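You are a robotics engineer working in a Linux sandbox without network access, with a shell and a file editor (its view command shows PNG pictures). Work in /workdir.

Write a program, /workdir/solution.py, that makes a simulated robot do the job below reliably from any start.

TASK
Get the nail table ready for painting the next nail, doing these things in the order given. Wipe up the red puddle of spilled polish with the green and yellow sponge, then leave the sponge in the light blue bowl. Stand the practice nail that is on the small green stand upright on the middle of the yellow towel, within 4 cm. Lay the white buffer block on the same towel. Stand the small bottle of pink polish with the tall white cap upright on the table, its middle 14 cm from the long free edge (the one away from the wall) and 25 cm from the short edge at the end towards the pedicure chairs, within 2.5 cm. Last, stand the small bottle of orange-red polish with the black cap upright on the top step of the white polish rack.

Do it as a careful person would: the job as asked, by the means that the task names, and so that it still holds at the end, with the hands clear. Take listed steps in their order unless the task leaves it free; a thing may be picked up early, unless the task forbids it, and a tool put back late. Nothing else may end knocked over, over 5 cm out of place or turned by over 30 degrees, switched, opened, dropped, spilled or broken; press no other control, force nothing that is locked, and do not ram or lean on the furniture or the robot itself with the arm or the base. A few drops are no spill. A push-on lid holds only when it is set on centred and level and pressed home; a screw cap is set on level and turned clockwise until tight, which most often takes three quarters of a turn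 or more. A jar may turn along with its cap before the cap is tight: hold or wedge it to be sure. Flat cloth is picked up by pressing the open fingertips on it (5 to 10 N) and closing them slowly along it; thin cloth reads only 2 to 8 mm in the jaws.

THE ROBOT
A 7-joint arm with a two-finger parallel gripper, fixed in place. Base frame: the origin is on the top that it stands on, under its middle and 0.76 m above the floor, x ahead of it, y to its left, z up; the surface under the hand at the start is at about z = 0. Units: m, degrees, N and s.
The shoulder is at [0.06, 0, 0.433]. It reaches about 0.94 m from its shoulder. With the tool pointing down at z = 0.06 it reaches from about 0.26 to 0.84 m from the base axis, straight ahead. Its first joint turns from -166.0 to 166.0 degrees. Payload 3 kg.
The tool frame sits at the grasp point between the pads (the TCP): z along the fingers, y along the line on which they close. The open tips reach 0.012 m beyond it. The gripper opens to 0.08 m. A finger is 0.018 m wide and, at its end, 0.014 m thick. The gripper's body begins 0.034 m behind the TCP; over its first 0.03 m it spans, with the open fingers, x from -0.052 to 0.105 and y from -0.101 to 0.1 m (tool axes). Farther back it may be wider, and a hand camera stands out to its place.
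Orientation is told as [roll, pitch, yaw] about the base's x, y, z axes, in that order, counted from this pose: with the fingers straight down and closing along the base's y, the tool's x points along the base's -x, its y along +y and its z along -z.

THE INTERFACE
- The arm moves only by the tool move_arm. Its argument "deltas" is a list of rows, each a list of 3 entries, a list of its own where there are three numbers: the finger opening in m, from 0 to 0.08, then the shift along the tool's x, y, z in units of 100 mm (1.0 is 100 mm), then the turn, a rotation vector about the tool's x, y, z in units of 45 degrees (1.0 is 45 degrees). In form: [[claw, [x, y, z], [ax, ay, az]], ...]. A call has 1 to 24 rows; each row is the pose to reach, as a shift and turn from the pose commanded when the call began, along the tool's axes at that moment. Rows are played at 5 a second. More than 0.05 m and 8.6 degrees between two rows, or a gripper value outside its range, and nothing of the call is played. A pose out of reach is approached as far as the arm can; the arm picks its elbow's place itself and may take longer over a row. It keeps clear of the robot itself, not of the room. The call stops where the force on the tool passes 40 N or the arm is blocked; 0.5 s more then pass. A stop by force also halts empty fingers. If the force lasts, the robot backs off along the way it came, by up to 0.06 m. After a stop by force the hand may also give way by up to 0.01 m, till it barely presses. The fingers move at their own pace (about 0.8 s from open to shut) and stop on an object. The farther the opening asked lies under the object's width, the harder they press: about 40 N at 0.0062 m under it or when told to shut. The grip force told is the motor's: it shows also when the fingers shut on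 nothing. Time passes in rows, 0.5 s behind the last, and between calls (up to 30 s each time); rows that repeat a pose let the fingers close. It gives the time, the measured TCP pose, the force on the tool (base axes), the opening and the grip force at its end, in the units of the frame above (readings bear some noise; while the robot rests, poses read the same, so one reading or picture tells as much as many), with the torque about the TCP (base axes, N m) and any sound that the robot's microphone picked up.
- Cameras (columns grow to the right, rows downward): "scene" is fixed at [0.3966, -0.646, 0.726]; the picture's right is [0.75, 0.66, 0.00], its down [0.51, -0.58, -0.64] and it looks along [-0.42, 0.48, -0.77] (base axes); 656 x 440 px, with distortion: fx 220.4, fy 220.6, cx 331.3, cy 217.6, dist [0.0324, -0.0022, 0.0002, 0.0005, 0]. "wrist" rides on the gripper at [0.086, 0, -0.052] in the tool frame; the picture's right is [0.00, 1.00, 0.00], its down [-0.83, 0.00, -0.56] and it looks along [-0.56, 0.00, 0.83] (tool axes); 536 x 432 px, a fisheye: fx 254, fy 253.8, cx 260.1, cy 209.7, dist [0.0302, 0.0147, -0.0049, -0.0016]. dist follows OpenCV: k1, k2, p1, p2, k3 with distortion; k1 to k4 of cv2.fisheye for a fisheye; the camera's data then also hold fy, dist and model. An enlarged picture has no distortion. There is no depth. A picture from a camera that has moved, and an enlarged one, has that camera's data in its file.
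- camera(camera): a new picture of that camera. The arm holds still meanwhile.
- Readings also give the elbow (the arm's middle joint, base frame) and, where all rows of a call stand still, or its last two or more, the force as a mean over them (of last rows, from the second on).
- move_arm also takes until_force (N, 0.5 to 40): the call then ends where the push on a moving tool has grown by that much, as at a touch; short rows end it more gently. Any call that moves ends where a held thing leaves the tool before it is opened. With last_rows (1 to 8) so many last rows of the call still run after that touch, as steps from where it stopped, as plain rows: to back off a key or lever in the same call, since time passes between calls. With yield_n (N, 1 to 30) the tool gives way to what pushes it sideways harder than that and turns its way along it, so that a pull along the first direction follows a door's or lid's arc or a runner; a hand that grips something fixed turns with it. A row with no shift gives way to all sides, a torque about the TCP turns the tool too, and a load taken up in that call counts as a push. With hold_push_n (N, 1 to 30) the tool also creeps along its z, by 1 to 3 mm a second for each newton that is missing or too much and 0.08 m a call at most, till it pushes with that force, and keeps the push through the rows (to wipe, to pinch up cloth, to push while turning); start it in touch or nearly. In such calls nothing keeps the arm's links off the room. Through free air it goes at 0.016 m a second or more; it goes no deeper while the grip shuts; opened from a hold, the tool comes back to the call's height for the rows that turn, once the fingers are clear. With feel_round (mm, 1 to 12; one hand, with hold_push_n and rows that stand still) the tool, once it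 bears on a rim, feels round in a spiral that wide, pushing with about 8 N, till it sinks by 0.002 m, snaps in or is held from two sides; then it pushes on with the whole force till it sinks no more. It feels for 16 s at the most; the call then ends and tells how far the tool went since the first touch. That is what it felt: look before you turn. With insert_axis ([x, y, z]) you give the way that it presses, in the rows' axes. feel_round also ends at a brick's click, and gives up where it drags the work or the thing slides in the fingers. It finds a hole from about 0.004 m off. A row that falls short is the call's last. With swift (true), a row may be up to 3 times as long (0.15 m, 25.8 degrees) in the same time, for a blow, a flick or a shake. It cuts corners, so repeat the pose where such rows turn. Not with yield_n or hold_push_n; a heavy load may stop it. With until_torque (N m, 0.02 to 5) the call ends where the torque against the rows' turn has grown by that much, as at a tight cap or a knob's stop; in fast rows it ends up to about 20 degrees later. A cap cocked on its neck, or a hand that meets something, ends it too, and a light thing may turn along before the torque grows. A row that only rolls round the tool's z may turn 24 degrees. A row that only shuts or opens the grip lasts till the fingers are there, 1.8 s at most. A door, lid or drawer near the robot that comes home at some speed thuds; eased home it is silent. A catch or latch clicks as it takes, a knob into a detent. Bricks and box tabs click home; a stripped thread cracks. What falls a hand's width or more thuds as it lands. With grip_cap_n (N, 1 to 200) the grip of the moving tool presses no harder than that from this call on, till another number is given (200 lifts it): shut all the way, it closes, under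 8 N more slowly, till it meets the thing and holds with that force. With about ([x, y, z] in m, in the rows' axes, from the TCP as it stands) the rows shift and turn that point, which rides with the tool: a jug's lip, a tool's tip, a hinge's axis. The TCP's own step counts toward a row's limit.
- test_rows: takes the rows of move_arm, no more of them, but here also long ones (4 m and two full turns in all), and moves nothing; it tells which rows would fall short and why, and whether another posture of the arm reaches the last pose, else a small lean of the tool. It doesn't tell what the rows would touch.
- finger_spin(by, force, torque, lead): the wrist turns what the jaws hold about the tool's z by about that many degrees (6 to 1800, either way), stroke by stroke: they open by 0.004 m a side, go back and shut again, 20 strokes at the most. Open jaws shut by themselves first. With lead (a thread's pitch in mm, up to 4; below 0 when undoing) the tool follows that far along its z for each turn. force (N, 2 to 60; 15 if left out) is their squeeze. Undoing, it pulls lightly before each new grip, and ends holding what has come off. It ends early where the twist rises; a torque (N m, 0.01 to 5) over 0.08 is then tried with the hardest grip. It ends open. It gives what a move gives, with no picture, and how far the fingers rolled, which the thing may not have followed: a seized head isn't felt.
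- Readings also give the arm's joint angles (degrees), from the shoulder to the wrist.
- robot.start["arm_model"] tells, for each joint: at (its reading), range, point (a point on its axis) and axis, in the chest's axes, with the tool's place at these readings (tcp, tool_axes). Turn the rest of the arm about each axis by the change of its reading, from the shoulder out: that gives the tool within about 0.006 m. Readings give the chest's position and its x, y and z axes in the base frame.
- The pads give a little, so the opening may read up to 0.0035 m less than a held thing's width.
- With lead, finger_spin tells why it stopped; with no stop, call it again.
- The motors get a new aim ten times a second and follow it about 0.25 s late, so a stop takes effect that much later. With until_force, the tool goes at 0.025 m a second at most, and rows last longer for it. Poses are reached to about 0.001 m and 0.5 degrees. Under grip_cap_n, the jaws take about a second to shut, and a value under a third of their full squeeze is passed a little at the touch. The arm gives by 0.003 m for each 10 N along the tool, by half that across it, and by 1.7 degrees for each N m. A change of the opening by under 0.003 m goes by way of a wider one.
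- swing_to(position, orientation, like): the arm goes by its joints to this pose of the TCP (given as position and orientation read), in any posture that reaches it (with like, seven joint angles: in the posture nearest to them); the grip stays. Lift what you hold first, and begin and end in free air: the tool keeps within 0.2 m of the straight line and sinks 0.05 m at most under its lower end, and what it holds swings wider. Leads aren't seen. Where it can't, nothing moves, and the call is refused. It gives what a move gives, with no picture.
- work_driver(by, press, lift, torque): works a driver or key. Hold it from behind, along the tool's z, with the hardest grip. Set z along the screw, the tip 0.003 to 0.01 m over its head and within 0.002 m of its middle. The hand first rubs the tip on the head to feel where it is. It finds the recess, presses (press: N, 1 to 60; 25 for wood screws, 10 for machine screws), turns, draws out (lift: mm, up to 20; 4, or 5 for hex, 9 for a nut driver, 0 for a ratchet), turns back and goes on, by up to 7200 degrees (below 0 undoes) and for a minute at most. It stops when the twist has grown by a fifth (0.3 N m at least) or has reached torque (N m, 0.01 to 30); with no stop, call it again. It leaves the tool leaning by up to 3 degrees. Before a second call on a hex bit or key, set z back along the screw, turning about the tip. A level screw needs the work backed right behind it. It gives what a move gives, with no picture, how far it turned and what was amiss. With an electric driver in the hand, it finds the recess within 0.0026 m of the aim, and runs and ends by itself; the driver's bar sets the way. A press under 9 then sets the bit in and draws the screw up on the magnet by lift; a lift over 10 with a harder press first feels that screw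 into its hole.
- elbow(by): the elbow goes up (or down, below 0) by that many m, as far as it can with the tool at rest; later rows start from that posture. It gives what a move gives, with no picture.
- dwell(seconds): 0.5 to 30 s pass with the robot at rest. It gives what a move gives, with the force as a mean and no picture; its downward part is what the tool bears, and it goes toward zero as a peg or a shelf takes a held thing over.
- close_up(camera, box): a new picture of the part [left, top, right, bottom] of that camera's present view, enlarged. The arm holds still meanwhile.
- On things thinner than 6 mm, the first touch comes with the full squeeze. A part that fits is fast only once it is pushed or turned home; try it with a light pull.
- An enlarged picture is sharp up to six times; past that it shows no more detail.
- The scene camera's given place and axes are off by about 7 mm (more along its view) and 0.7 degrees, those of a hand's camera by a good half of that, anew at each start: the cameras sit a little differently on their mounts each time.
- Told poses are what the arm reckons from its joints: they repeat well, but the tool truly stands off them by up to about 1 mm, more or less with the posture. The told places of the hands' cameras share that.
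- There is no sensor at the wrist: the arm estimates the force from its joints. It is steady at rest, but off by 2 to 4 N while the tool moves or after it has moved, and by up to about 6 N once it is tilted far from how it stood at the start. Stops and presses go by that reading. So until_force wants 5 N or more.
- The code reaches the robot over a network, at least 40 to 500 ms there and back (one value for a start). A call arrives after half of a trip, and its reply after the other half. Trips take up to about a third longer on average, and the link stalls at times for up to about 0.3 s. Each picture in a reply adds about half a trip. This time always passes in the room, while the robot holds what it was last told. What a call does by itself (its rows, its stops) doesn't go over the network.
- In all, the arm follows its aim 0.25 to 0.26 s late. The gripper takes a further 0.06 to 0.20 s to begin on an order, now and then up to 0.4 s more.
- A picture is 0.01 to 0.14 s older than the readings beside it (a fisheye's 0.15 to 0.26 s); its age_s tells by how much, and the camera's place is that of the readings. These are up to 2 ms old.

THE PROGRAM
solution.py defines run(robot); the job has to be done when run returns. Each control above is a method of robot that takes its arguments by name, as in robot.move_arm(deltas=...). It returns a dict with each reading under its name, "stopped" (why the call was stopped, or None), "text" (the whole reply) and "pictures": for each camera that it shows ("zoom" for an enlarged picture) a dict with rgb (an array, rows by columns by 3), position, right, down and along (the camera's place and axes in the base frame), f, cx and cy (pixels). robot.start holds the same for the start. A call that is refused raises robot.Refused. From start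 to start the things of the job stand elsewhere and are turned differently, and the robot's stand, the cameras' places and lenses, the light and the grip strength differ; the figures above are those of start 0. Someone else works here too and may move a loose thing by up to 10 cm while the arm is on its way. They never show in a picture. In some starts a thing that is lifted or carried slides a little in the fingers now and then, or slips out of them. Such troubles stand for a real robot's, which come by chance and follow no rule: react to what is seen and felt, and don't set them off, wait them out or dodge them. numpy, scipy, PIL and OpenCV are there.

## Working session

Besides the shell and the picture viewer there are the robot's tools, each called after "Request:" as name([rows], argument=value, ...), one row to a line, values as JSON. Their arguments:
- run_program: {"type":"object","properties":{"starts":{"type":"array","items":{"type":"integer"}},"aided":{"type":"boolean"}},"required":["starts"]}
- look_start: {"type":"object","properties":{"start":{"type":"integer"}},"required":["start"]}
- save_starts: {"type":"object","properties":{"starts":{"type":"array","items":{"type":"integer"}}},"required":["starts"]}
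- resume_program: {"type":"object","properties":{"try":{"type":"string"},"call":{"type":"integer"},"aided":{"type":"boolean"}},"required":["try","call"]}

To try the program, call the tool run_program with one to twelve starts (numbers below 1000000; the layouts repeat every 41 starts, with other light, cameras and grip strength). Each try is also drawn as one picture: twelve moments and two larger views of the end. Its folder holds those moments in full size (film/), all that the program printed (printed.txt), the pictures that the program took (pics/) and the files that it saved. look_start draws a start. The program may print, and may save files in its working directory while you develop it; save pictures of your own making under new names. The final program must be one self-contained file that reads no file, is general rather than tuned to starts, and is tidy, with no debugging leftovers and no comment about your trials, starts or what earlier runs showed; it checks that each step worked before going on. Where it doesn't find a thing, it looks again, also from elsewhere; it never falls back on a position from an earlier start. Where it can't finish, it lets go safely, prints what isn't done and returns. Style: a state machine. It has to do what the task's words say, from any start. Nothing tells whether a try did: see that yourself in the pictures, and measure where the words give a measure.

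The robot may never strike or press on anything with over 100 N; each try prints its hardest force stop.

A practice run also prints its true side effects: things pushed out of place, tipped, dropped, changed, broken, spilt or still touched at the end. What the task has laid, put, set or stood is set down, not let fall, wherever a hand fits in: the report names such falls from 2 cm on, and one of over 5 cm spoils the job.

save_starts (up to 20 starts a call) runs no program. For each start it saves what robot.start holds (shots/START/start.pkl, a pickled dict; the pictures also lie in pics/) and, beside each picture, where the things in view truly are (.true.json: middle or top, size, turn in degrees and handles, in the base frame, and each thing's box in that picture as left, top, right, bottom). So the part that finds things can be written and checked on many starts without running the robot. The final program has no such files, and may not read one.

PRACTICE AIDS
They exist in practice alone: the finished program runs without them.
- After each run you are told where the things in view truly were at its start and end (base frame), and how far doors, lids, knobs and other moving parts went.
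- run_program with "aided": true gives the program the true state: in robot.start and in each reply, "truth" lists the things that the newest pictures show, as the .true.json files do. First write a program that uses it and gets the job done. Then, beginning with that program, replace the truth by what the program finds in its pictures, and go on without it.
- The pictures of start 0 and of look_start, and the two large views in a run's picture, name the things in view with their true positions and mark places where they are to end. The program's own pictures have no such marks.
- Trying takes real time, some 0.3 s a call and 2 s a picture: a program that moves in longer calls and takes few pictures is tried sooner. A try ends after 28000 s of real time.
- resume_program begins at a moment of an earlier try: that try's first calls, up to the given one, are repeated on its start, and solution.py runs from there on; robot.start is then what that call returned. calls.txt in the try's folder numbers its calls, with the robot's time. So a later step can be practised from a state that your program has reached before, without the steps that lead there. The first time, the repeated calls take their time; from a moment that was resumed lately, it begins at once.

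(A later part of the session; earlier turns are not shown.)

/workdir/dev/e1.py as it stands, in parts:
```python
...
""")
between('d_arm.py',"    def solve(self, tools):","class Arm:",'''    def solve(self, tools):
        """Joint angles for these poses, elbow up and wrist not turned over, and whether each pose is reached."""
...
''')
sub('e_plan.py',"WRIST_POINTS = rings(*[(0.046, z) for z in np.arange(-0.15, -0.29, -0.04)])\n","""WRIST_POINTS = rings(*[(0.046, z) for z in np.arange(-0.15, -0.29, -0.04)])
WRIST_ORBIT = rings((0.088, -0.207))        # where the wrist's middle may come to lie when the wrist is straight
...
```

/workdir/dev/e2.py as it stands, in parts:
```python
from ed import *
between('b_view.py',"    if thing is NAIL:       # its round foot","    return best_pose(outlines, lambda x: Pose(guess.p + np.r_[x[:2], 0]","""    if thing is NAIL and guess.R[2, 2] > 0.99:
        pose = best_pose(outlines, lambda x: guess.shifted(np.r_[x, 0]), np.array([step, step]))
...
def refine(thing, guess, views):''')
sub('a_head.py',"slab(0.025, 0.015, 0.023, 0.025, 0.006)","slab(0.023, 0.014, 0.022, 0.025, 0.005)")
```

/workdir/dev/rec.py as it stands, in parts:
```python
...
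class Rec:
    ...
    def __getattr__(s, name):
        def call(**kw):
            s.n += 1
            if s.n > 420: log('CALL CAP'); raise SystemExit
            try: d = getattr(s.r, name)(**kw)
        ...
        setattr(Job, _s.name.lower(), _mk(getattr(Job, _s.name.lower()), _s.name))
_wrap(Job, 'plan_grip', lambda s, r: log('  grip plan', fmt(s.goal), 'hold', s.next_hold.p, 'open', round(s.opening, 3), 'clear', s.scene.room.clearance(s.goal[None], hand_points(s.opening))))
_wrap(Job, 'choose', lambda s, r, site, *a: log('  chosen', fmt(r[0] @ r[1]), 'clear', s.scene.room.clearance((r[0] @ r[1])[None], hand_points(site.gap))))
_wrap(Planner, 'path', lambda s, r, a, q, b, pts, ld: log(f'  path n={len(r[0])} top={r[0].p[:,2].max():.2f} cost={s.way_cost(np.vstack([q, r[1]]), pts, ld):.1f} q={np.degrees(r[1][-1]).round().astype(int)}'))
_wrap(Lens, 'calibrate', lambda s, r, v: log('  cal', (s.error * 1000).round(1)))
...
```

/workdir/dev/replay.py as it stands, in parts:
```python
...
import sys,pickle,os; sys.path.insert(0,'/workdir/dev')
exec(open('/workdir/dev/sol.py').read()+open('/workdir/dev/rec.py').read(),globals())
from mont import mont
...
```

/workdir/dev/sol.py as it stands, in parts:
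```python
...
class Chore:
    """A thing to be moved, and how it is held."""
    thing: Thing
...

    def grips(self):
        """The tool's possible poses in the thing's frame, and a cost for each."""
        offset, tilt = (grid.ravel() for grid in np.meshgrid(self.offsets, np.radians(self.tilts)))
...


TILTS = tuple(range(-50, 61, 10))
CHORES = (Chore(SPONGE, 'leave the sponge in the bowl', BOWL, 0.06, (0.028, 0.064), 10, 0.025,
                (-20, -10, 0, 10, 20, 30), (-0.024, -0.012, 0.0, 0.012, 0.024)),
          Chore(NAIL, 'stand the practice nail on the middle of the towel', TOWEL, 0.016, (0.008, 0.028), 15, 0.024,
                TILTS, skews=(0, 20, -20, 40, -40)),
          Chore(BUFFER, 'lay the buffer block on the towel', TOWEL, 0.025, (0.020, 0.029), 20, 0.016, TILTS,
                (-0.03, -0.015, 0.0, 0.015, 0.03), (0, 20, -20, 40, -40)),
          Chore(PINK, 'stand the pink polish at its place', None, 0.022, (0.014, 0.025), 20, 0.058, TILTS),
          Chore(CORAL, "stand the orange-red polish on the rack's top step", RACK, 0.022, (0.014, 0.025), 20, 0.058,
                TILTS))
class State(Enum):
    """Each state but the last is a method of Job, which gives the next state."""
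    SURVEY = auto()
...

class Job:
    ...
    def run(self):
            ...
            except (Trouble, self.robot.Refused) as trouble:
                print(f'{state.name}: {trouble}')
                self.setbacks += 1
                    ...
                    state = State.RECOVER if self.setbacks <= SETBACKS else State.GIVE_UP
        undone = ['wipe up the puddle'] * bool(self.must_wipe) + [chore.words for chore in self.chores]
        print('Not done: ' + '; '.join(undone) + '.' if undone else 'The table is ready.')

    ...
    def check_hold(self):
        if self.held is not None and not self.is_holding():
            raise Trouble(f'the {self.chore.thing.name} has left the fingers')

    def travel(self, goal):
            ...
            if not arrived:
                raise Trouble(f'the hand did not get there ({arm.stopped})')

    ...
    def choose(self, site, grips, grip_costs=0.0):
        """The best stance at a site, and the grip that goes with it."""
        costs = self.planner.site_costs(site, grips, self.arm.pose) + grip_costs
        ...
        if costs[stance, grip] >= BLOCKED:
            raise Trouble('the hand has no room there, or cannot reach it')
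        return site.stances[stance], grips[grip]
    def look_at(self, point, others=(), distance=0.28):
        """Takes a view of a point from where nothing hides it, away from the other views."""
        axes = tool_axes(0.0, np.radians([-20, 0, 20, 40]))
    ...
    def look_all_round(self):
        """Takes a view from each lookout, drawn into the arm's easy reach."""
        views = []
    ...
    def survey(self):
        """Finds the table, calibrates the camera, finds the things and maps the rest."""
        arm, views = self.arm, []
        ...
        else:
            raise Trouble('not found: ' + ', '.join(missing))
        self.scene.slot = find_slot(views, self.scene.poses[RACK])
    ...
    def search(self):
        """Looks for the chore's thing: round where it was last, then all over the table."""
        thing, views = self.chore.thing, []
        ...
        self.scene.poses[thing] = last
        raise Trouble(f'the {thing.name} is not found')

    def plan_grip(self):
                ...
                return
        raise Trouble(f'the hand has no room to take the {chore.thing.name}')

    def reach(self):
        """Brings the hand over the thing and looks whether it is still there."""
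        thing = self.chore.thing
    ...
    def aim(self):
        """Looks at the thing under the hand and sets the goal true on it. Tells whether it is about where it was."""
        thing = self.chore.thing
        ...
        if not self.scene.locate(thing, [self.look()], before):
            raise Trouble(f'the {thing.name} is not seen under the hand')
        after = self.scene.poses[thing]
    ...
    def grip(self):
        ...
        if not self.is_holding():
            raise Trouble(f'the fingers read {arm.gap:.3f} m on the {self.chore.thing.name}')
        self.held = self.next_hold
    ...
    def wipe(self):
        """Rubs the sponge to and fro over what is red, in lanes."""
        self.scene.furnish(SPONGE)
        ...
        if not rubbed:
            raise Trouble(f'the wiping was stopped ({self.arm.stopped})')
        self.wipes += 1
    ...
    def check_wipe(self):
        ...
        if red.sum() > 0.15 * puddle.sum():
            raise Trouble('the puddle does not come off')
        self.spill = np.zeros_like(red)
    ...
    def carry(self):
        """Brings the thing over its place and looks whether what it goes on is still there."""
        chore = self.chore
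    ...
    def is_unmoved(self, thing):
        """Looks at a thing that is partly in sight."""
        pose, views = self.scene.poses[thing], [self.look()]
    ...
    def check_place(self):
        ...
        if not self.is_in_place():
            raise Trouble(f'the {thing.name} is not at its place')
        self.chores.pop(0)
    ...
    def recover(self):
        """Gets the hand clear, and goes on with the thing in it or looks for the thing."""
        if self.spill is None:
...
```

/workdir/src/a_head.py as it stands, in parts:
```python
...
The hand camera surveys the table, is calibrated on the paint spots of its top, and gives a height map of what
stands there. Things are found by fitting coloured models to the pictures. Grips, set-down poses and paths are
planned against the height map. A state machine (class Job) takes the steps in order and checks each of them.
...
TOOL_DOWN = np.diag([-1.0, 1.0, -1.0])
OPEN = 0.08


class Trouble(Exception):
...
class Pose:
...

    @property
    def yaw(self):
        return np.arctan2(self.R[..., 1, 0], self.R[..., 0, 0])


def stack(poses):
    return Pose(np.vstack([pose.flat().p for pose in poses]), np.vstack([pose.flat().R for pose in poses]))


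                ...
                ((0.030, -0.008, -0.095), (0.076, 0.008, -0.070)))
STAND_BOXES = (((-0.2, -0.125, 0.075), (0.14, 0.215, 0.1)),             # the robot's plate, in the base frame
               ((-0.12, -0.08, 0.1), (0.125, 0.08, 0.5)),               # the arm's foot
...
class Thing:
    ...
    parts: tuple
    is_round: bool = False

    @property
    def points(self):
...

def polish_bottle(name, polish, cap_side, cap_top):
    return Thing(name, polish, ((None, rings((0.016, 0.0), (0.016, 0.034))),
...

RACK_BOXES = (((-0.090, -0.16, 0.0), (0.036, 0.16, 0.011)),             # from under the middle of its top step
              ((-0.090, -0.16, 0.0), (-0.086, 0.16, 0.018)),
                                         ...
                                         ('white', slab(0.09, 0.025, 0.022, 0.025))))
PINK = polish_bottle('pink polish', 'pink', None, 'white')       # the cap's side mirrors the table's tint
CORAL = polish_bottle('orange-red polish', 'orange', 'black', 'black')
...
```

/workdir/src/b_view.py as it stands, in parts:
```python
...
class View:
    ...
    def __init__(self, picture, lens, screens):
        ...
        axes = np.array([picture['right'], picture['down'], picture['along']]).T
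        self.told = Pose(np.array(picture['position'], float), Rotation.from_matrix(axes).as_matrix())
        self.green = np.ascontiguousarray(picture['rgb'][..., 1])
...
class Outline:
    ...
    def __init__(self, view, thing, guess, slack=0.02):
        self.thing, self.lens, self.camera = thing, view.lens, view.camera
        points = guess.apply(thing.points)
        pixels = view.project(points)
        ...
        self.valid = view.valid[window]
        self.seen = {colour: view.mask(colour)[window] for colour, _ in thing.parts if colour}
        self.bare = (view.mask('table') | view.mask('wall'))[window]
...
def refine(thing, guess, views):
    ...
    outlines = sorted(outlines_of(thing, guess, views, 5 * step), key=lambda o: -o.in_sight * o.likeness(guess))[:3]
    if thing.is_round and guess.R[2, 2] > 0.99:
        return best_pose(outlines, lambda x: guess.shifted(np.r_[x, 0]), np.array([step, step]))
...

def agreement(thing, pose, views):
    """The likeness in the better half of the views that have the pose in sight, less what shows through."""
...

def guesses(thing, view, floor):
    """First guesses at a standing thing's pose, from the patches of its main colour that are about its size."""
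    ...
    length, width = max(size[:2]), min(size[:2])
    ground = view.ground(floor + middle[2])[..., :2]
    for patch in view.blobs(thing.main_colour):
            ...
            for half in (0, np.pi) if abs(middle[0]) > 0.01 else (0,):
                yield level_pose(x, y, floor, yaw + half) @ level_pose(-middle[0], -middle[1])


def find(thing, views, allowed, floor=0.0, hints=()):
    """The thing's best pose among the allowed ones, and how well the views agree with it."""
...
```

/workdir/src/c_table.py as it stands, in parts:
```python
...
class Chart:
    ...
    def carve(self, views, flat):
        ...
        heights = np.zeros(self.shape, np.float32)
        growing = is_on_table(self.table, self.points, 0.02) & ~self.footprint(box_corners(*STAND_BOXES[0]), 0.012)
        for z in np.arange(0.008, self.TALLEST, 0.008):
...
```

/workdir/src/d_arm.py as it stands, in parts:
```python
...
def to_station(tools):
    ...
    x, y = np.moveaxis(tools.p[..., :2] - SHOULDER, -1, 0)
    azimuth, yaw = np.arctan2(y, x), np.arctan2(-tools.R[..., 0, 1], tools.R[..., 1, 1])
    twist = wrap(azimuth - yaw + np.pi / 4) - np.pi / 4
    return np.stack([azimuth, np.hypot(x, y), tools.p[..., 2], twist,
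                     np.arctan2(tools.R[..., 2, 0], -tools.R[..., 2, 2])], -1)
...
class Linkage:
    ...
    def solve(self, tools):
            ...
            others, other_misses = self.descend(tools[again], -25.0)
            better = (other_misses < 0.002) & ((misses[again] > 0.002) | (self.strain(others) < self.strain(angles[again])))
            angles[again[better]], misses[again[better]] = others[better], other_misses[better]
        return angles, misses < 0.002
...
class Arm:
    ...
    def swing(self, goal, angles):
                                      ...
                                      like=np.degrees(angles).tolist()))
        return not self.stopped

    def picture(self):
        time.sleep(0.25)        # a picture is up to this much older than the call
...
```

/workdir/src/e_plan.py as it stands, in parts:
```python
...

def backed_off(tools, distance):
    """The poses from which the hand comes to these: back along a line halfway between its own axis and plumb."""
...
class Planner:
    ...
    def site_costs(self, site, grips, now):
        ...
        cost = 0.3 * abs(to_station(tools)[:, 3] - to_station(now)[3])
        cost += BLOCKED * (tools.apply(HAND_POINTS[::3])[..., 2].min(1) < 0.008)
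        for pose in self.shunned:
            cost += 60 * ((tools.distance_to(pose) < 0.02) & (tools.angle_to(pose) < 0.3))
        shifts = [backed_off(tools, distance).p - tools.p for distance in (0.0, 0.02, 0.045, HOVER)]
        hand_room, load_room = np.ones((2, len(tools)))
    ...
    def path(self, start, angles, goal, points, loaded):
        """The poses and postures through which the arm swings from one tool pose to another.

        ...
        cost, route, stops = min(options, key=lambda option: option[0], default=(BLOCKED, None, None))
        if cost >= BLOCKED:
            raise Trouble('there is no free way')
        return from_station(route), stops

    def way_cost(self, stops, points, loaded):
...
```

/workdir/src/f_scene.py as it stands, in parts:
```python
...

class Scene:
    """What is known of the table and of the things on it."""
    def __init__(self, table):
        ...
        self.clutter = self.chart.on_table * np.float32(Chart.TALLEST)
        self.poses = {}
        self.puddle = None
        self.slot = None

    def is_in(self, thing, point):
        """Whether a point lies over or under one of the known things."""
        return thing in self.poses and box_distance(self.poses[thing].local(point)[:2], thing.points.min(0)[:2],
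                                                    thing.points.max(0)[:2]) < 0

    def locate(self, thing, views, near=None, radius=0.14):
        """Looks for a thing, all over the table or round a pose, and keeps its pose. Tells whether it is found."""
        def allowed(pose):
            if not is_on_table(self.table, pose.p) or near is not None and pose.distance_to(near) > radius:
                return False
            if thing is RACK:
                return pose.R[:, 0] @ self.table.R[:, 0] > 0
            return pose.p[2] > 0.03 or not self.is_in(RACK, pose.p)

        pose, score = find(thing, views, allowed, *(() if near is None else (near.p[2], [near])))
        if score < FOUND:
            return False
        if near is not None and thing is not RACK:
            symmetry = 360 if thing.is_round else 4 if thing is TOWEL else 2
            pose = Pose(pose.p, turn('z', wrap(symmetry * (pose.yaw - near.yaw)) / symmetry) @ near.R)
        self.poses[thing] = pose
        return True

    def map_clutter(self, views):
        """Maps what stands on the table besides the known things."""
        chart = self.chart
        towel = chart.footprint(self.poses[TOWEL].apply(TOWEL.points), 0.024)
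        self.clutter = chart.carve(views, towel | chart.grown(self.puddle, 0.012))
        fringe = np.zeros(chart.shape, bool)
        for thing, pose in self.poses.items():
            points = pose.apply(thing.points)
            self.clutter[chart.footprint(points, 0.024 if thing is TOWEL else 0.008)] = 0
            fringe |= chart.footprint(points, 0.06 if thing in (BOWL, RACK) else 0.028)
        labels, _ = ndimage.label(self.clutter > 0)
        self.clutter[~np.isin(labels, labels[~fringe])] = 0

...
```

```bash
cd /workdir && cat > dev/x.py <<'E'
from replay import *
rows=pickle.load(open('dev/probe_pts.pkl','rb'))
link=Linkage(records('runs/013_start14')[0][2])
out=[]
for side,hit,k,p,R,gap in rows:
    t=Pose(p,R); P=hand_points(gap); H=t.apply(P); d0=box_distance(H,*STAND_BOXES[0]).min()
    up=H[:,2]>.1; r=np.hypot(*(H[up,:2]-SHOULDER).T); i=r.argmin()
    if (hit and d0>.0095) or r.min()<.1: out.append((hit,round(r.min(),3),side,round(d0,3),round(k,1),H[up][i].round(3),P[up][i].round(3),fmt(t)[-22:],np.degrees(link.solve(t[None])[0][0]).round()[[1,3,4,5]]))
for o in sorted(out,key=lambda o:o[:2]): print(*o)
E
python dev/x.py
```

```text
0 0.085 front 0.023 17 [ 0.118 -0.063  0.145] [ 0.108  0.015 -0.046]  r=0.14 tw=-28 tilt=40 [ 35. 163. -33.  23.]
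0 0.09 right 0.025 17 [ 0.082 -0.088  0.152] [ 0.108 -0.015 -0.046] 5 r=0.16 tw=11 tilt=30 [ 28. 168.  17.  13.]
0 0.092 front 0.008 17 [ 0.136 -0.052  0.13 ] [ 0.108  0.015 -0.046] 0 r=0.15 tw=-6 tilt=40 [ 38. 161.  -8.  21.]
0 0.094 right 0.021 17 [ 0.046 -0.093  0.145] [ 0.108  0.015 -0.046]  r=0.15 tw=-14 tilt=40 [ 35. 162. -16.  23.]
1 0.082 front 0.007 14.8 [ 0.132 -0.04   0.126] [ 0.019 -0.101 -0.034] 4 r=0.15 tw=64 tilt=50 [ 26. 165.  48.  42.]
1 0.084 front 0.025 11.0 [ 0.141 -0.023  0.137] [ 0.108  0.015 -0.046]  r=0.12 tw=-22 tilt=50 [ 42. 158. -20.  31.]
1 0.084 front 0.018 14.0 [ 0.135 -0.037  0.13 ] [ 0.108 -0.015 -0.046] 21 r=0.14 tw=8 tilt=40 [ 39. 162.  10.  20.]
1 0.085 front 0.01 15.2 [ 0.143 -0.017  0.114] [ 0.108  0.015 -0.046] 7 r=0.16 tw=-5 tilt=30 [ 39. 165.  -8.   6.]
1 0.085 front 0.004 14.2 [ 0.144 -0.012  0.143] [ 0.006 -0.103 -0.125]  r=0.21 tw=116 tilt=50 [ 35. 161.  98.  46.]
1 0.086 front 0.001 14.2 [ 0.146 -0.007  0.106] [ 0.019 -0.103 -0.08 ]  r=0.20 tw=105 tilt=50 [ 39. 158.  88.  43.]
1 0.087 front 0.001 14.2 [ 0.144 -0.023  0.11 ] [ 0.026 -0.103 -0.05 ] 0 r=0.16 tw=73 tilt=50 [ 34. 160.  58.  40.]
1 0.087 front 0.018 11.8 [ 0.146 -0.009  0.119] [ 0.108 -0.015 -0.046] 3 r=0.16 tw=21 tilt=30 [ 38. 164.  33.   8.]
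1 0.088 front 0.026 11.2 [0.148 0.009 0.13 ] [ 0.108  0.    -0.046] 8 r=0.14 tw=-3 tilt=40 [ 38. 162.  -4.  20.]
1 0.088 front 0.035 10.5 [ 0.146 -0.017  0.152] [ 0.108  0.015 -0.046] 8 r=0.12 tw=-9 tilt=50 [ 38. 159.  -8.  33.]
1 0.089 front 0.002 13.8 [ 0.147 -0.017  0.109] [ 0.026 -0.103 -0.065] 9 r=0.17 tw=70 tilt=30 [ 35. 161.  89.  19.]
1 0.089 front 0.012 11.5 [ 0.148 -0.008  0.156] [-0.019 -0.103 -0.125]  r=0.22 tw=119 tilt=50 [ 30. 165.  96.  36.]
1 0.089 front 0.022 10.2 [ 0.149 -0.007  0.128] [ 0.019 -0.101 -0.034] 5 r=0.18 tw=77 tilt=40 [ 22. 166.  68.  35.]
1 0.09 front 0.0 14.0 [0.141 0.039 0.114] [ 0.026 -0.103 -0.05 ] 0 r=0.19 tw=79 tilt=30 [ 29. 163.  91.  23.]
1 0.09 front -0.0 14.5 [0.144 0.032 0.106] [-0.032  0.103 -0.08 ] =0.18 tw=-111 tilt=-20 [ 47. 168. -34. -22.]
1 0.091 front 0.005 14.5 [ 0.15  -0.009  0.137] [ 0.108 -0.015 -0.046] 7 r=0.13 tw=28 tilt=50 [ 41. 157.  25.  32.]
1 0.091 front 0.01 12.2 [0.145 0.034 0.114] [-0.032  0.103 -0.125] r=0.22 tw=-120 tilt=50 [ 64. 156.  88. -24.]
1 0.091 front 0.002 13.2 [ 0.151 -0.007  0.114] [ 0.108 -0.015 -0.046] 7 r=0.16 tw=27 tilt=30 [ 39. 163.  41.   8.]
1 0.092 front 0.031 12.2 [0.133 0.057 0.195] [ 0.108 -0.015 -0.046] 0 r=0.14 tw=30 tilt=40 [ 21. 168.  28.  31.]
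1 0.093 front 0.0 15.2 [ 0.137 -0.052  0.1  ] [ 0.108  0.015 -0.046]  r=0.17 tw=-30 tilt=20 [ 43. 167. -35. -11.]
1 0.093 front -0.005 15.8 [ 0.145 -0.039  0.115] [ 0.019 -0.103 -0.125]  r=0.21 tw=112 tilt=50 [ 44. 155.  97.  44.]
1 0.093 front 0.007 13.8 [0.139 0.05  0.119] [ 0.108 -0.015 -0.046] 8 r=0.15 tw=44 tilt=30 [ 40. 162.  69.   9.]
1 0.094 front 0.001 13.5 [0.152 0.018 0.102] [ 0.032  0.103 -0.08 ]  r=0.16 tw=-70 tilt=40 [ 41. 158. -73.  26.]
1 0.094 front 0.027 8.5 [0.153 0.014 0.146] [-0.032  0.103 -0.125] r=0.23 tw=-123 tilt=50 [ 58. 161.  85. -26.]
1 0.094 front 0.011 16.0 [0.131 0.061 0.119] [ 0.108 -0.015 -0.046] 8 r=0.15 tw=43 tilt=30 [ 40. 162.  67.   9.]
1 0.095 front 0.004 13.8 [ 0.151 -0.029  0.101] [ 0.032  0.103 -0.08 ] r=0.20 tw=-101 tilt=50 [ 43. 155. -85.  41.]
1 0.095 front 0.008 12.0 [0.149 0.033 0.109] [ 0.026  0.103 -0.065]  r=0.19 tw=-84 tilt=30 [ 49. 157.  89. -18.]
1 0.095 front 0.004 13.8 [0.148 0.036 0.17 ] [ 0.108 -0.015 -0.046] 4 r=0.13 tw=46 tilt=50 [ 34. 162.  37.  36.]
1 0.096 front 0.006 13.0 [0.148 0.039 0.105] [ 0.006 -0.103 -0.125]  r=0.23 tw=124 tilt=50 [ 76. 163.  27. -14.]
1 0.099 front 0.007 12.5 [ 0.148 -0.046  0.109] [-0.026  0.103 -0.065] =0.19 tw=-102 tilt=-30 [  49.  151. -105.  -19.]
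1 0.1 right 0.004 15.2 [ 0.103 -0.09   0.195] [ 0.108 -0.015 -0.046] 4 r=0.15 tw=15 tilt=40 [ 21. 167.  13.  32.]
1 0.106 front 0.022 10.5 [0.154 0.048 0.117] [-0.032  0.103 -0.08 ] r=0.22 tw=-111 tilt=50 [ 26. 164. -92.  47.]
1 0.106 right 0.011 11.0 [ 0.092 -0.101  0.195] [ 0.108 -0.015 -0.046] 6 r=0.16 tw=23 tilt=40 [ 22. 166.  20.  33.]
1 0.107 front 0.01 12.5 [0.163 0.03  0.103] [ 0.01  -0.06  -0.008] 8 r=0.15 tw=49 tilt=50 [ 26. 164.  35.  42.]
1 0.138 right 0.01 14.8 [ 0.099 -0.133  0.195] [ 0.108  0.015 -0.046]  r=0.19 tw=-31 tilt=40 [ 22. 162. -25.  36.]
1 0.139 front 0.012 13.0 [0.094 0.135 0.17 ] [ 0.108 -0.015 -0.046] 6 r=0.20 tw=42 tilt=20 [ 19. 168.  60.  13.]
1 0.157 front 0.01 14.2 [ 0.165 -0.117  0.103] [-0.053 -0.018 -0.059] =0.18 tw=-198 tilt=-30 [ 37. 162. -25.  11.]
1 0.211 front 0.106 -12.8 [0.265 0.052 0.129] [-0.019  0.101 -0.034] =0.25 tw=-145 tilt=-30 [ 21. 159.  30.  29.]
1 0.278 left 0.061 -1.5 [0.029 0.276 0.125] [-0.053 -0.018 -0.085]  r=0.33 tw=-183 tilt=0 [ 36. 157.  -0. -13.]
1 0.293 left 0.07 -3.0 [0.018 0.29  0.127] [-0.053 -0.006 -0.046] =0.30 tw=-182 tilt=-40 [ 35. 139.  -1.  46.]
1 0.294 left 0.071 -3.2 [0.015 0.291 0.159] [-0.053  0.018 -0.046] =0.31 tw=-165 tilt=-40 [ 29. 141.   9.  50.]
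```

```bash
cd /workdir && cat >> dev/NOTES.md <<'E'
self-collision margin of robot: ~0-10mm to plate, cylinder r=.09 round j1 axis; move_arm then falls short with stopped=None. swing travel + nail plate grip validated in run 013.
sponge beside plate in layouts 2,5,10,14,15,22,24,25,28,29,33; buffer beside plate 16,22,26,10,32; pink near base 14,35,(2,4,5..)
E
cat > dev/e3.py <<'E'
from ed import *
# ---- head
sub('a_head.py',"""    @property
    def yaw(self):
        return np.arctan2(self.R[..., 1, 0], self.R[..., 0, 0])
""","""    @property
    def yaw(self):
        return np.arctan2(-self.R[..., 0, 1], self.R[..., 1, 1])

    @property
    def is_upright(self):
        return self.R[2, 2] > 0.9
""")
sub('a_head.py',"OPEN = 0.08\n","OPEN = 0.08\nYAWS = np.radians(np.arange(0, 360, 10))\n")
between('a_head.py',"STAND_BOXES = ","BASE = ","""PLATE = ((-0.2, -0.125, 0.075), (0.14, 0.215, 0.1))                     # that the arm stands on, in the base frame
STAND_BOXES = (PLATE,
               ((-0.12, -0.088, 0.1), (0.115, 0.088, 0.5)),             # the arm's foot and the berth that it wants
               ((-0.12, -0.055, 0.1), (0.15, 0.055, 0.5)),
               ((-0.19, 0.125, 0.1), (-0.11, 0.205, 1.5)),              # the pole
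               ((-0.1, -0.1, 0.0), (0.1, 0.1, 0.075)))                  # under the plate
""")
sub('a_head.py',"    is_round: bool = False\n","    is_round: bool = False\n    fallen: 'Thing' = None              # how it looks on its side, if it can be stood up again\n")
between('a_head.py',"def polish_bottle(","RACK_BOXES = ",'''def polish_bottle(name, polish, cap):
    """A white cap's side mirrors the table's tint as long as it stands."""
    def parts(cap_side):
        return ((None, rings((BOTTLE_RADIUS, 0.0), (BOTTLE_RADIUS, 0.034))),
                (polish, rings((0.0145, 0.003), (0.0145, 0.026))),
                (cap_side, rings((0.0105, 0.040), (0.0105, 0.050), (0.0085, BOTTLE_HEIGHT))),
                (cap, rings((0.0085, BOTTLE_HEIGHT))))

    return Thing(name, polish, parts(None if cap == 'white' else cap), True, Thing(name, polish, parts(cap), True))


TABLE_DEPTH, TABLE_LENGTH = 0.75, 1.45
BOTTLE_RADIUS, BOTTLE_HEIGHT = 0.016, 0.076
TOP_STEP, TOWEL_TOP, BOWL_SEAT = 0.061, 0.005, 0.021                    # heights at which things come to rest
''')
between('a_head.py',"PINK = polish_bottle",None,"""PINK = polish_bottle('pink polish', 'pink', 'white')
CORAL = polish_bottle('orange-red polish', 'orange', 'black')
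""")
sub('c_table.py',"box_corners(*STAND_BOXES[0])","box_corners(*PLATE)")
sub('d_arm.py',"""    azimuth, yaw = np.arctan2(y, x), np.arctan2(-tools.R[..., 0, 1], tools.R[..., 1, 1])
    twist = wrap(azimuth - yaw + np.pi / 4) - np.pi / 4
""","""    azimuth = np.arctan2(y, x)
    twist = wrap(azimuth - tools.yaw + np.pi / 4) - np.pi / 4
""")
sub('d_arm.py',"""            better = (other_misses < 0.002) & ((misses[again] > 0.002) | (self.strain(others) < self.strain(angles[again])))
""","""            is_easier = self.strain(others) < self.strain(angles[again])
            better = (other_misses < 0.002) & ((misses[again] > 0.002) | is_easier)
""")
sub('d_arm.py',"        return not self.stopped\n\n    def picture","        return not self.stopped and self.pose.distance_to(goal) < 0.015\n\n    def picture")
# ---- view
sub('b_view.py',"""        self.thing, self.lens, self.camera = thing, view.lens, view.camera
""","""        self.thing = thing if guess.is_upright else thing.fallen
        self.lens, self.camera = view.lens, view.camera
""")
between('b_view.py',"    if thing.is_round and guess.R[2, 2] > 0.99:","def agreement",'''    if guess.is_upright and (thing.is_round or thing is NAIL):
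        pose = best_pose(outlines, lambda x: guess.shifted(np.r_[x, 0]), np.array([step, step]))
        return level_pose(*pose.p, nail_yaw(pose.p, views)) if thing is NAIL else pose
    return best_pose(outlines, lambda x: Pose(guess.p + np.r_[x[:2], 0], turn('z', x[2]) @ guess.R),
                     np.array([step, step, 0.12]))


''')
between('b_view.py',"def find(",None,'''def find(thing, views, candidates, may_have_fallen):
    """The pose near one of the candidates that fits the views best, and how well they agree with it."""
    def score(pose):
        return agreement(thing, pose, views)

    leaders = []
    for guess in sorted(candidates, key=score, reverse=True):
        if len(leaders) < 4 and all(guess.distance_to(other) > 0.02 for other in leaders):
            leaders.append(refine(thing, guess, views))
    if may_have_fallen and thing.fallen:
        on_side = level_pose(0, 0, BOTTLE_RADIUS, YAWS[::2]) @ Pose(np.array([-0.015, 0, 0]), turn('y', np.pi / 2))
        leaders += [refine(thing, max(on_side.shifted(pose.p), key=score), views) for pose in leaders]
    return max(((pose, score(pose)) for pose in leaders), key=lambda found: found[1], default=(None, 0.0))
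''')
# ---- plan
sub('e_plan.py',"""        cost += BLOCKED * (tools.apply(HAND_POINTS[::3])[..., 2].min(1) < 0.008)
        for pose in self.shunned:
            cost += 60 * ((tools.distance_to(pose) < 0.02) & (tools.angle_to(pose) < 0.3))
""","""        cost += BLOCKED * meets_table(tools, site.gap)
        for pose in self.shunned:
            cost += 60 * ((tools.distance_to(pose) < HOVER + 0.01) & (tools.angle_to(pose) < 0.3))
""")
sub('e_plan.py',"def backed_off(",'''def meets_table(tools, gap):
    def lowest(boxes):
        return tools.apply(np.vstack([box_corners(*box) for box in boxes]))[..., 2].min(-1)

    return (lowest(HAND_BOXES + CAMERA_BOXES) < 0.008) | (lowest(finger_boxes(gap)) < 0.0005)


def backed_off(''')
sub('e_plan.py',"""        return from_station(route), stops
""","""        return from_station(route), stops
""")
# ---- scene
between('f_scene.py',"FOUND = ","class Scene","""FOUND = 0.55            # the least agreement of the views for a thing to count as found
SURE = 0.7              # the same where something else was mapped


""")
sub('f_scene.py',"        self.puddle = None\n","        self.puddle = None\n")
between('f_scene.py',"    def is_in(","    def map_clutter",'''    def is_in(self, thing, point):
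        """Whether a point lies over or under one of the known things."""
        if thing not in self.poses:
            return False
        place, corners = self.poses[thing].local(point)[:2], thing.points[:, :2]
        return np.hypot(*place) < 0.05 if thing is BOWL else box_distance(place, corners.min(0), corners.max(0)) < 0

    def at_rest(self, pose):
        """The upright pose on whatever lies under this one."""
        if self.is_in(RACK, pose.p) and self.poses[RACK].local(pose.p)[0] > -0.03:
            height = TOP_STEP
        else:
            height = BOWL_SEAT if self.is_in(BOWL, pose.p) else TOWEL_TOP if self.is_in(TOWEL, pose.p) else 0.0
        return level_pose(*pose.p[:2], height, pose.yaw)

    def locate(self, thing, views, near=None, radius=0.14, may_have_fallen=False):
        """Looks for a thing, all over the table or round a pose, and keeps its pose. Tells whether it is found."""
        def is_possible(pose):
            if not is_on_table(self.table, pose.p) or near is not None and pose.distance_to(near) > radius:
                return False
            return pose.R[:, 0] @ self.table.R[:, 0] > 0 if thing is RACK else not self.is_in(RACK, pose.p)

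        candidates = [] if near is None else [near]
        if near is None or near.is_upright:
            seen = [guess for view in views for guess in guesses(thing, view) if is_possible(guess)]
            candidates += seen if thing in (TOWEL, RACK, BOWL) else map(self.at_rest, seen)
        pose, score = find(thing, views, candidates, may_have_fallen)
        if score < FOUND or self.is_mapped and score < SURE and self.clutter[self.chart.cells(pose.p)] > 0:
            return False
        if near is not None and near.is_upright and pose.is_upright and thing is not RACK:
            symmetry = 360 if thing.is_round else 4 if thing is TOWEL else 2
            pose = level_pose(*pose.p, near.yaw + wrap(symmetry * (pose.yaw - near.yaw)) / symmetry)
        self.poses[thing] = pose
        if self.is_mapped and thing is not TOWEL:
            self.clutter[self.chart.footprint(pose.apply(thing.points))] = 0
        return True

    def notice_moves(self, view, but):
        """Looks again for the things at whose places this view shows bare table."""
        for thing, pose in list(self.poses.items()):
            if thing not in (but, TOWEL, RACK) and view.sample(view.valid, pose.apply(thing.points)).all():
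                if Outline(view, thing, pose).see_through(pose) > 0.5:
                    self.locate(thing, [view], pose)

''')
sub('f_scene.py',"        self.poses = {}\n","        self.is_mapped = False\n        self.poses = {}\n")
sub('f_scene.py',"        self.clutter[~np.isin(labels, labels[~fringe])] = 0\n","        self.clutter[~np.isin(labels, labels[~fringe])] = 0\n        self.is_mapped = True\n")
sub('b_view.py',"def guesses(thing, view, floor):","def guesses(thing, view):")
sub('b_view.py',"view.ground(floor + middle[2])","view.ground(middle[2])")
sub('b_view.py',"level_pose(x, y, floor, yaw + half)","level_pose(x, y, 0.0, yaw + half)")
sub('b_view.py',"""        self.seen = {colour: view.mask(colour)[window] for colour, _ in thing.parts if colour}""","""        self.seen = {colour: view.mask(colour)[window] for colour, _ in self.thing.parts if colour}""")
E
cd dev && python e3.py && cd .. && cat > src/g_job.py <<'E'


# ----------------------------------------------------------------------------------------------------- the job

PINK_PLACE = (0.14, -0.25, 0.0)         # in the table's frame
STROKE = 0.035                          # of the sponge, to each side
REGRIP = 45.0                           # the cost of setting a thing down on the way to take it anew
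SETBACKS = 8                            # allowed for each chore
MOST_STEPS = 120

# Where the hand looks from: x, y and z in the table's frame, and yaw to it and tilt in degrees.
LOOKOUTS = ((0.38, -1.02, 0.36, -90, 5), (0.42, -1.18, 0.33, 30, 5), (0.47, -0.98, 0.33, 90, 0),
            (0.50, -0.75, 0.31, 180, 0), (0.30, -0.42, 0.40, 90, 12), (0.26, -0.26, 0.33, 20, 0),
            (0.50, -0.52, 0.31, -40, 0), (0.56, -0.72, 0.27, 0, 8))


@dataclass(frozen=True)
class Chore:
    """A thing to be moved, and how it is held."""
    thing: Thing
    words: str
    base: Thing                         # what it goes on or in, or None for the table
    width: float                        # between the fingers
    gaps: tuple                         # least and most that the fingers read when they hold it
    force: float
    height: float                       # of the grip above its foot
    offsets: tuple = (0.0,)             # of the grip along the thing
    skews: tuple = (0,)                 # by which the closing fingers may turn it, in degrees

    def grips(self):
        """The tool's possible poses in the thing's frame, and a cost for each."""
        offset, tilt = (grid.ravel() for grid in np.meshgrid(self.offsets, np.radians(range(-50, 61, 10))))
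        height = np.maximum(self.height, 0.0015 + 0.012 * np.cos(tilt) + 0.009 * abs(np.sin(tilt)))
        grips = Pose(np.c_[offset, 0 * offset, height], tool_axes(0.0, tilt))
        room = box_distance(grips.apply(HAND_POINTS), self.thing.points.min(0), self.thing.points.max(0)).min(1)
        usable = (room > 0.004) & ~meets_table(grips, OPEN)
        return grips[usable], ((tilt / 0.35) ** 2 + (offset / 0.015) ** 2)[usable]


CHORES = (Chore(SPONGE, 'leave the sponge in the bowl', BOWL, 0.06, (0.028, 0.064), 10, 0.025,
                (-0.03, -0.02, -0.01, 0.0, 0.01, 0.02, 0.03)),
          Chore(NAIL, 'stand the practice nail on the middle of the towel', TOWEL, 0.016, (0.008, 0.028), 15, 0.024,
                skews=(0, 20, -20, 40, -40)),
          Chore(BUFFER, 'lay the buffer block on the towel', TOWEL, 0.025, (0.020, 0.029), 20, 0.016,
                (-0.03, -0.015, 0.0, 0.015, 0.03), (0, 20, -20, 35, -35, 50, -50)),
          Chore(PINK, 'stand the pink polish at its place', None, 0.022, (0.014, 0.025), 20, 0.058),
          Chore(CORAL, "stand the orange-red polish on the rack's top step", RACK, 0.022, (0.014, 0.025), 20, 0.058))


class State(Enum):
    """Each state but the last is a method of Job, which gives the next state."""
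    SURVEY = auto()
    SEARCH = auto()
    REACH = auto()
    GRIP = auto()
    PUT_ASIDE = auto()
    WIPE = auto()
    CHECK_WIPE = auto()
    CARRY = auto()
    SET_DOWN = auto()
    CHECK_PLACE = auto()
    REVIEW = auto()
    RECOVER = auto()
    GIVE_UP = auto()
    WITHDRAW = auto()
    DONE = auto()


class Job:
    def __init__(self, robot):
        self.robot, self.arm, self.linkage = robot, Arm(robot), Linkage(robot.start)
        picture = robot.start['pictures']['wrist']
        self.lens = Lens(picture)
        self.eye = self.arm.pose.local(picture['position'])
        self.scene = self.planner = None
        self.chores = list(CHORES)          # still to do
        self.spill = None                   # the chart's cells that are still red
        self.wipes = 0
        self.held = None                    # the tool's pose in the frame of the thing that it holds
        self.goal = self.next_hold = None   # the tool's pose and the hold that are planned
        self.opening = OPEN
        self.must_regrip = False
        self.setbacks = 0

    @property
    def chore(self):
        return self.chores[0]

    @property
    def must_wipe(self):
        return self.spill is None or self.spill.any()

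    def run(self):
        state = State.SURVEY
        for step in itertools.count():
            if state is State.DONE:
                break
            if step == MOST_STEPS:
                state = State.GIVE_UP
            try:
                state = getattr(self, state.name.lower())()
            except (Trouble, self.robot.Refused) as trouble:
                print(f'{state.name}: {trouble}')
                self.setbacks += 1
                if state in (State.GIVE_UP, State.WITHDRAW):
                    state = State.DONE
                else:
                    state = State.RECOVER if self.setbacks <= SETBACKS else State.GIVE_UP
        undone = ['wipe up the puddle'] * bool(self.must_wipe) + [chore.words for chore in self.chores]
        print('Not done: ' + '; '.join(undone) + '.' if undone else 'The table is ready.')

    # ---- looking and moving

    def look(self):
        tool = self.arm.pose
        screens = [(tool, box) for box in finger_boxes(self.arm.gap) + HAND_BOXES[:3]]
        screens += [(BASE, box) for box in STAND_BOXES]
        if self.held is not None:
            points = self.chore.thing.points
            screens.append((tool @ self.held.inverse(), (points.min(0) - 0.003, points.max(0) + 0.003)))
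        return View(self.arm.picture(), self.lens, screens)

    def is_holding(self):
        return self.arm.claw == 0 and within(self.arm.gap, *self.chore.gaps)

    def check_hold(self):
        if self.held is not None and not self.is_holding():
            raise Trouble(f'the {self.chore.thing.name} has left the fingers')

    def shun(self, goal, why):
        """Gives up a way of the hand, and makes later plans keep off its goal."""
        self.planner.shunned.append(goal)
        raise Trouble(why)

    def travel(self, goal):
        arm, points = self.arm, hand_points(self.arm.gap)
        if self.held is not None:
            points = np.vstack([points, self.held.local(self.chore.thing.bulk)])
        self.scene.furnish(None if self.held is None else self.chore.thing)
        stops = self.planner.path(arm.pose, arm.joints, goal, points, self.held is not None)
        if not stops:
            self.shun(goal, 'there is no free way')
        for pose, angles in stops:
            arrived = arm.swing(pose, angles)
            self.check_hold()
            if not arrived:
                self.shun(goal, f'the hand did not get there ({arm.stopped})')

    def back_off(self, distance=HOVER):
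        self.arm.move_to(backed_off(self.arm.pose, distance), 0.02)

    def choose(self, site, grips, grip_costs=0.0):
        """The best stance at a site, and the grip that goes with it."""
        costs = self.planner.site_costs(site, grips, self.arm.pose) + grip_costs
        stance, grip = np.unravel_index(costs.argmin(), costs.shape)
        if costs[stance, grip] >= BLOCKED:
            raise Trouble('the hand has no room there, or cannot reach it')
        return site.stances[stance], grips[grip]

    def bring_to(self, site):
        """Brings the held thing over the best of a site's stances, which it gives."""
        self.scene.furnish(self.chore.thing)
        stance, _ = self.choose(site, self.held[None])
        self.goal, self.opening = stance @ self.held, site.gap
        self.travel(backed_off(self.goal, HOVER))
        return stance

    def look_at(self, point, others=(), distance=0.28):
        """Takes a view of a point from where nothing hides it, away from the other views."""
        axes = tool_axes(0.0, np.radians([-20, 0, 20, 40]))
        aim = unit(np.array([-0.3 if self.held is None else -0.05, 0.0, 1.0]))
        grips = Pose(-axes @ (self.eye + distance * aim), axes)
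        stances = level_pose(*point, YAWS[::2])
        self.scene.furnish(None if self.held is None else self.chore.thing)
        eyes = (stances[:, None] @ grips).apply(self.eye[None])
        sight_lines = point + np.linspace(0.35, 0.6, 8)[:, None] * (eyes - point)
        costs = 20.0 * (self.scene.room.clearance_at(sight_lines) < 0.008)
        for view in others:
            costs += 15 * np.exp(-np.linalg.norm(eyes[..., 0, :] - view.camera.p, axis=-1) / 0.1)
        stance, grip = self.choose(Site(stances, self.arm.gap, NO_POINTS), grips, costs + [1, 0, 0.5, 2])
        self.travel(stance @ grip)
        return self.look()

    def look_all_round(self):
        """Takes a view from each lookout, drawn into the arm's easy reach."""
        views = []
        for x, y, z, yaw, tilt in LOOKOUTS:
            tool = self.scene.table @ Pose(np.array([x, y, z]), tool_axes(np.radians(yaw), np.radians(tilt)))
            self.travel(from_station(to_station(tool).clip([-2, 0.33, 0, -3.3, -1], [2, 0.62, 1, 1.7, 1])))
            views.append(self.look())
        return views

    def look_for(self, thing, radius, distance=0.28):
        """Takes views from two or more sides till a thing is found near its last place. Tells whether it is."""
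        last, views = self.scene.poses[thing], []
        last = last if last.is_upright else self.scene.at_rest(last)
        for _ in range(4):
            views.append(self.look_at(last.p, views, distance))
            if len(views) > 1 and self.scene.locate(thing, views, last, radius, may_have_fallen=True):
                return True
        return False

    def touch_down(self):
        """Lowers the held thing to the goal, and on till it is felt to rest."""
        arm, goal = self.arm, self.goal
        arm.move_to(backed_off(goal, 0.03), 0.02)
        self.check_hold()
        way = stack([straight(arm.pose, goal.shifted(0.012 * UP)),
                     straight(goal.shifted(0.012 * UP), goal.shifted(-0.012 * UP), 0.002)])
        arm.follow(way, 0.004, until_force=5)
        self.check_hold()
        if arm.pose.p[2] > goal.p[2] + 0.003:
            arm.move_to(goal.shifted(-0.012 * UP), 0.003, until_force=5)
            self.check_hold()
        if arm.pose.p[2] > goal.p[2] + (0.022 if arm.stopped else 0.003):
            self.shun(goal, f'the {self.chore.thing.name} did not get down')

    def let_go(self):
        thing = self.chore.thing
        if thing is SPONGE:
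            self.arm.move_to(self.arm.pose.shifted(0.006 * UP))     # lets it spring back
        self.scene.poses[thing] = self.scene.at_rest(self.arm.pose @ self.held.inverse())
        self.arm.set_fingers(self.opening)
        self.held = None
        self.back_off()

    # ---- where things go

    def wipe_site(self):
        cells = self.scene.chart.points[self.spill]
        stances = level_pose(*(cells.min(0) + cells.max(0)) / 2, YAWS)
        breadth = np.ptp(stances.inverse().apply(cells)[..., 1], axis=1)
        sweep = list(itertools.product((-STROKE, STROKE), (-0.014, 0.014), (0.0,)))
        return Site(stances, 0.05, SPONGE.bulk, sweep, 100 * breadth)

    def place_site(self):
        chore, poses = self.chore, self.scene.poses
        gap, load = min(chore.gaps[1] + 0.012, 0.072), chore.thing.bulk
        if chore.thing is SPONGE:
            return Site(poses[BOWL] @ level_pose(0, 0, BOWL_SEAT, YAWS), gap, NO_POINTS)
        if chore.thing is NAIL:
            short, yaw = (grid.ravel() for grid in np.meshgrid([0.0, 0.012, 0.022, 0.03], YAWS))
            spots = poses[TOWEL].p[:2] + short[:, None] * unit(SHOULDER - poses[TOWEL].p[:2])
            return Site(level_pose(*spots.T, TOWEL_TOP, yaw), gap, load, preference=(short / 0.01) ** 2)
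        if chore.thing is BUFFER:
            x, y, yaw = (grid.ravel() for grid in np.meshgrid(*[[-0.07, 0.0, 0.07]] * 2, YAWS[::3]))
            stances = level_pose(x, y, TOWEL_TOP, yaw)[np.hypot(x, y) > 0]
            return Site(poses[TOWEL] @ stances, gap, load,
                        preference=60 * abs(stances.apply(load)[..., :2]).max((1, 2)).clip(0.09))
        if chore.thing is PINK:
            return Site(self.scene.table @ level_pose(*PINK_PLACE, YAWS), gap, load)
        along = np.mean(self.scene.slot)
        return Site(poses[RACK] @ level_pose(0, along, TOP_STEP, YAWS), gap, load[load[:, 2] > 0.02])

    def spare_site(self):
        """Bare places on the table with room all round, near the hand."""
        scene, chart = self.scene, self.scene.chart
        scene.furnish(self.chore.thing)
        covered = chart.footprint(scene.poses[TOWEL].apply(TOWEL.points), 0.06) | chart.grown(self.spill, 0.07)
        spots = chart.points[::6, ::6][~covered[::6, ::6]]
        radius = np.linalg.norm(spots[:, :2] - SHOULDER, axis=1)
        spots = spots[is_on_table(scene.table, spots, 0.08) & within(radius, 0.28, 0.7)]
        costs = (2 * crowding(scene.room.clearance_at(spots[:, None] + [[0, 0, 0], [0, 0, 0.08]]), 0.08)
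                 + 15 * np.linalg.norm(spots - self.arm.pose.p, axis=1))
        best = np.repeat(costs.argsort()[:25], 12)
        stances = level_pose(*spots[best].T, np.resize(YAWS[::3], len(best)))
        return Site(stances, min(OPEN, self.chore.width + 0.02), self.chore.thing.bulk, preference=costs[best])

    def is_in_place(self, chore, slack=0.0):
        thing, pose = chore.thing, self.scene.poses[chore.thing]
        base = self.scene.table if chore.base is None else self.scene.poses[chore.base]
        x, y, z = base.local(pose.p)
        if not pose.is_upright:
            return False
        if thing is BUFFER:
            return abs(base.local(pose.apply(thing.points))[:, :2]).max() < 0.132 + slack
        if thing is PINK:
            return np.hypot(x - PINK_PLACE[0], y - PINK_PLACE[1]) < 0.012 + slack
        if thing is CORAL:
            return abs(x) < 0.014 + slack and abs(y) < 0.145 and z > TOP_STEP / 2
        return np.hypot(x, y) < (0.025 if thing is SPONGE else 0.035) + slack

    # ---- how things are taken

    def plan_grip(self):
        """Chooses a grip that suits the place where the thing is and, if it can be, those where it goes."""
        chore, now = self.chore, self.arm.pose
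        pose = self.scene.poses[chore.thing]
        self.scene.furnish(chore.thing)
        grips, grip_costs = chore.grips()
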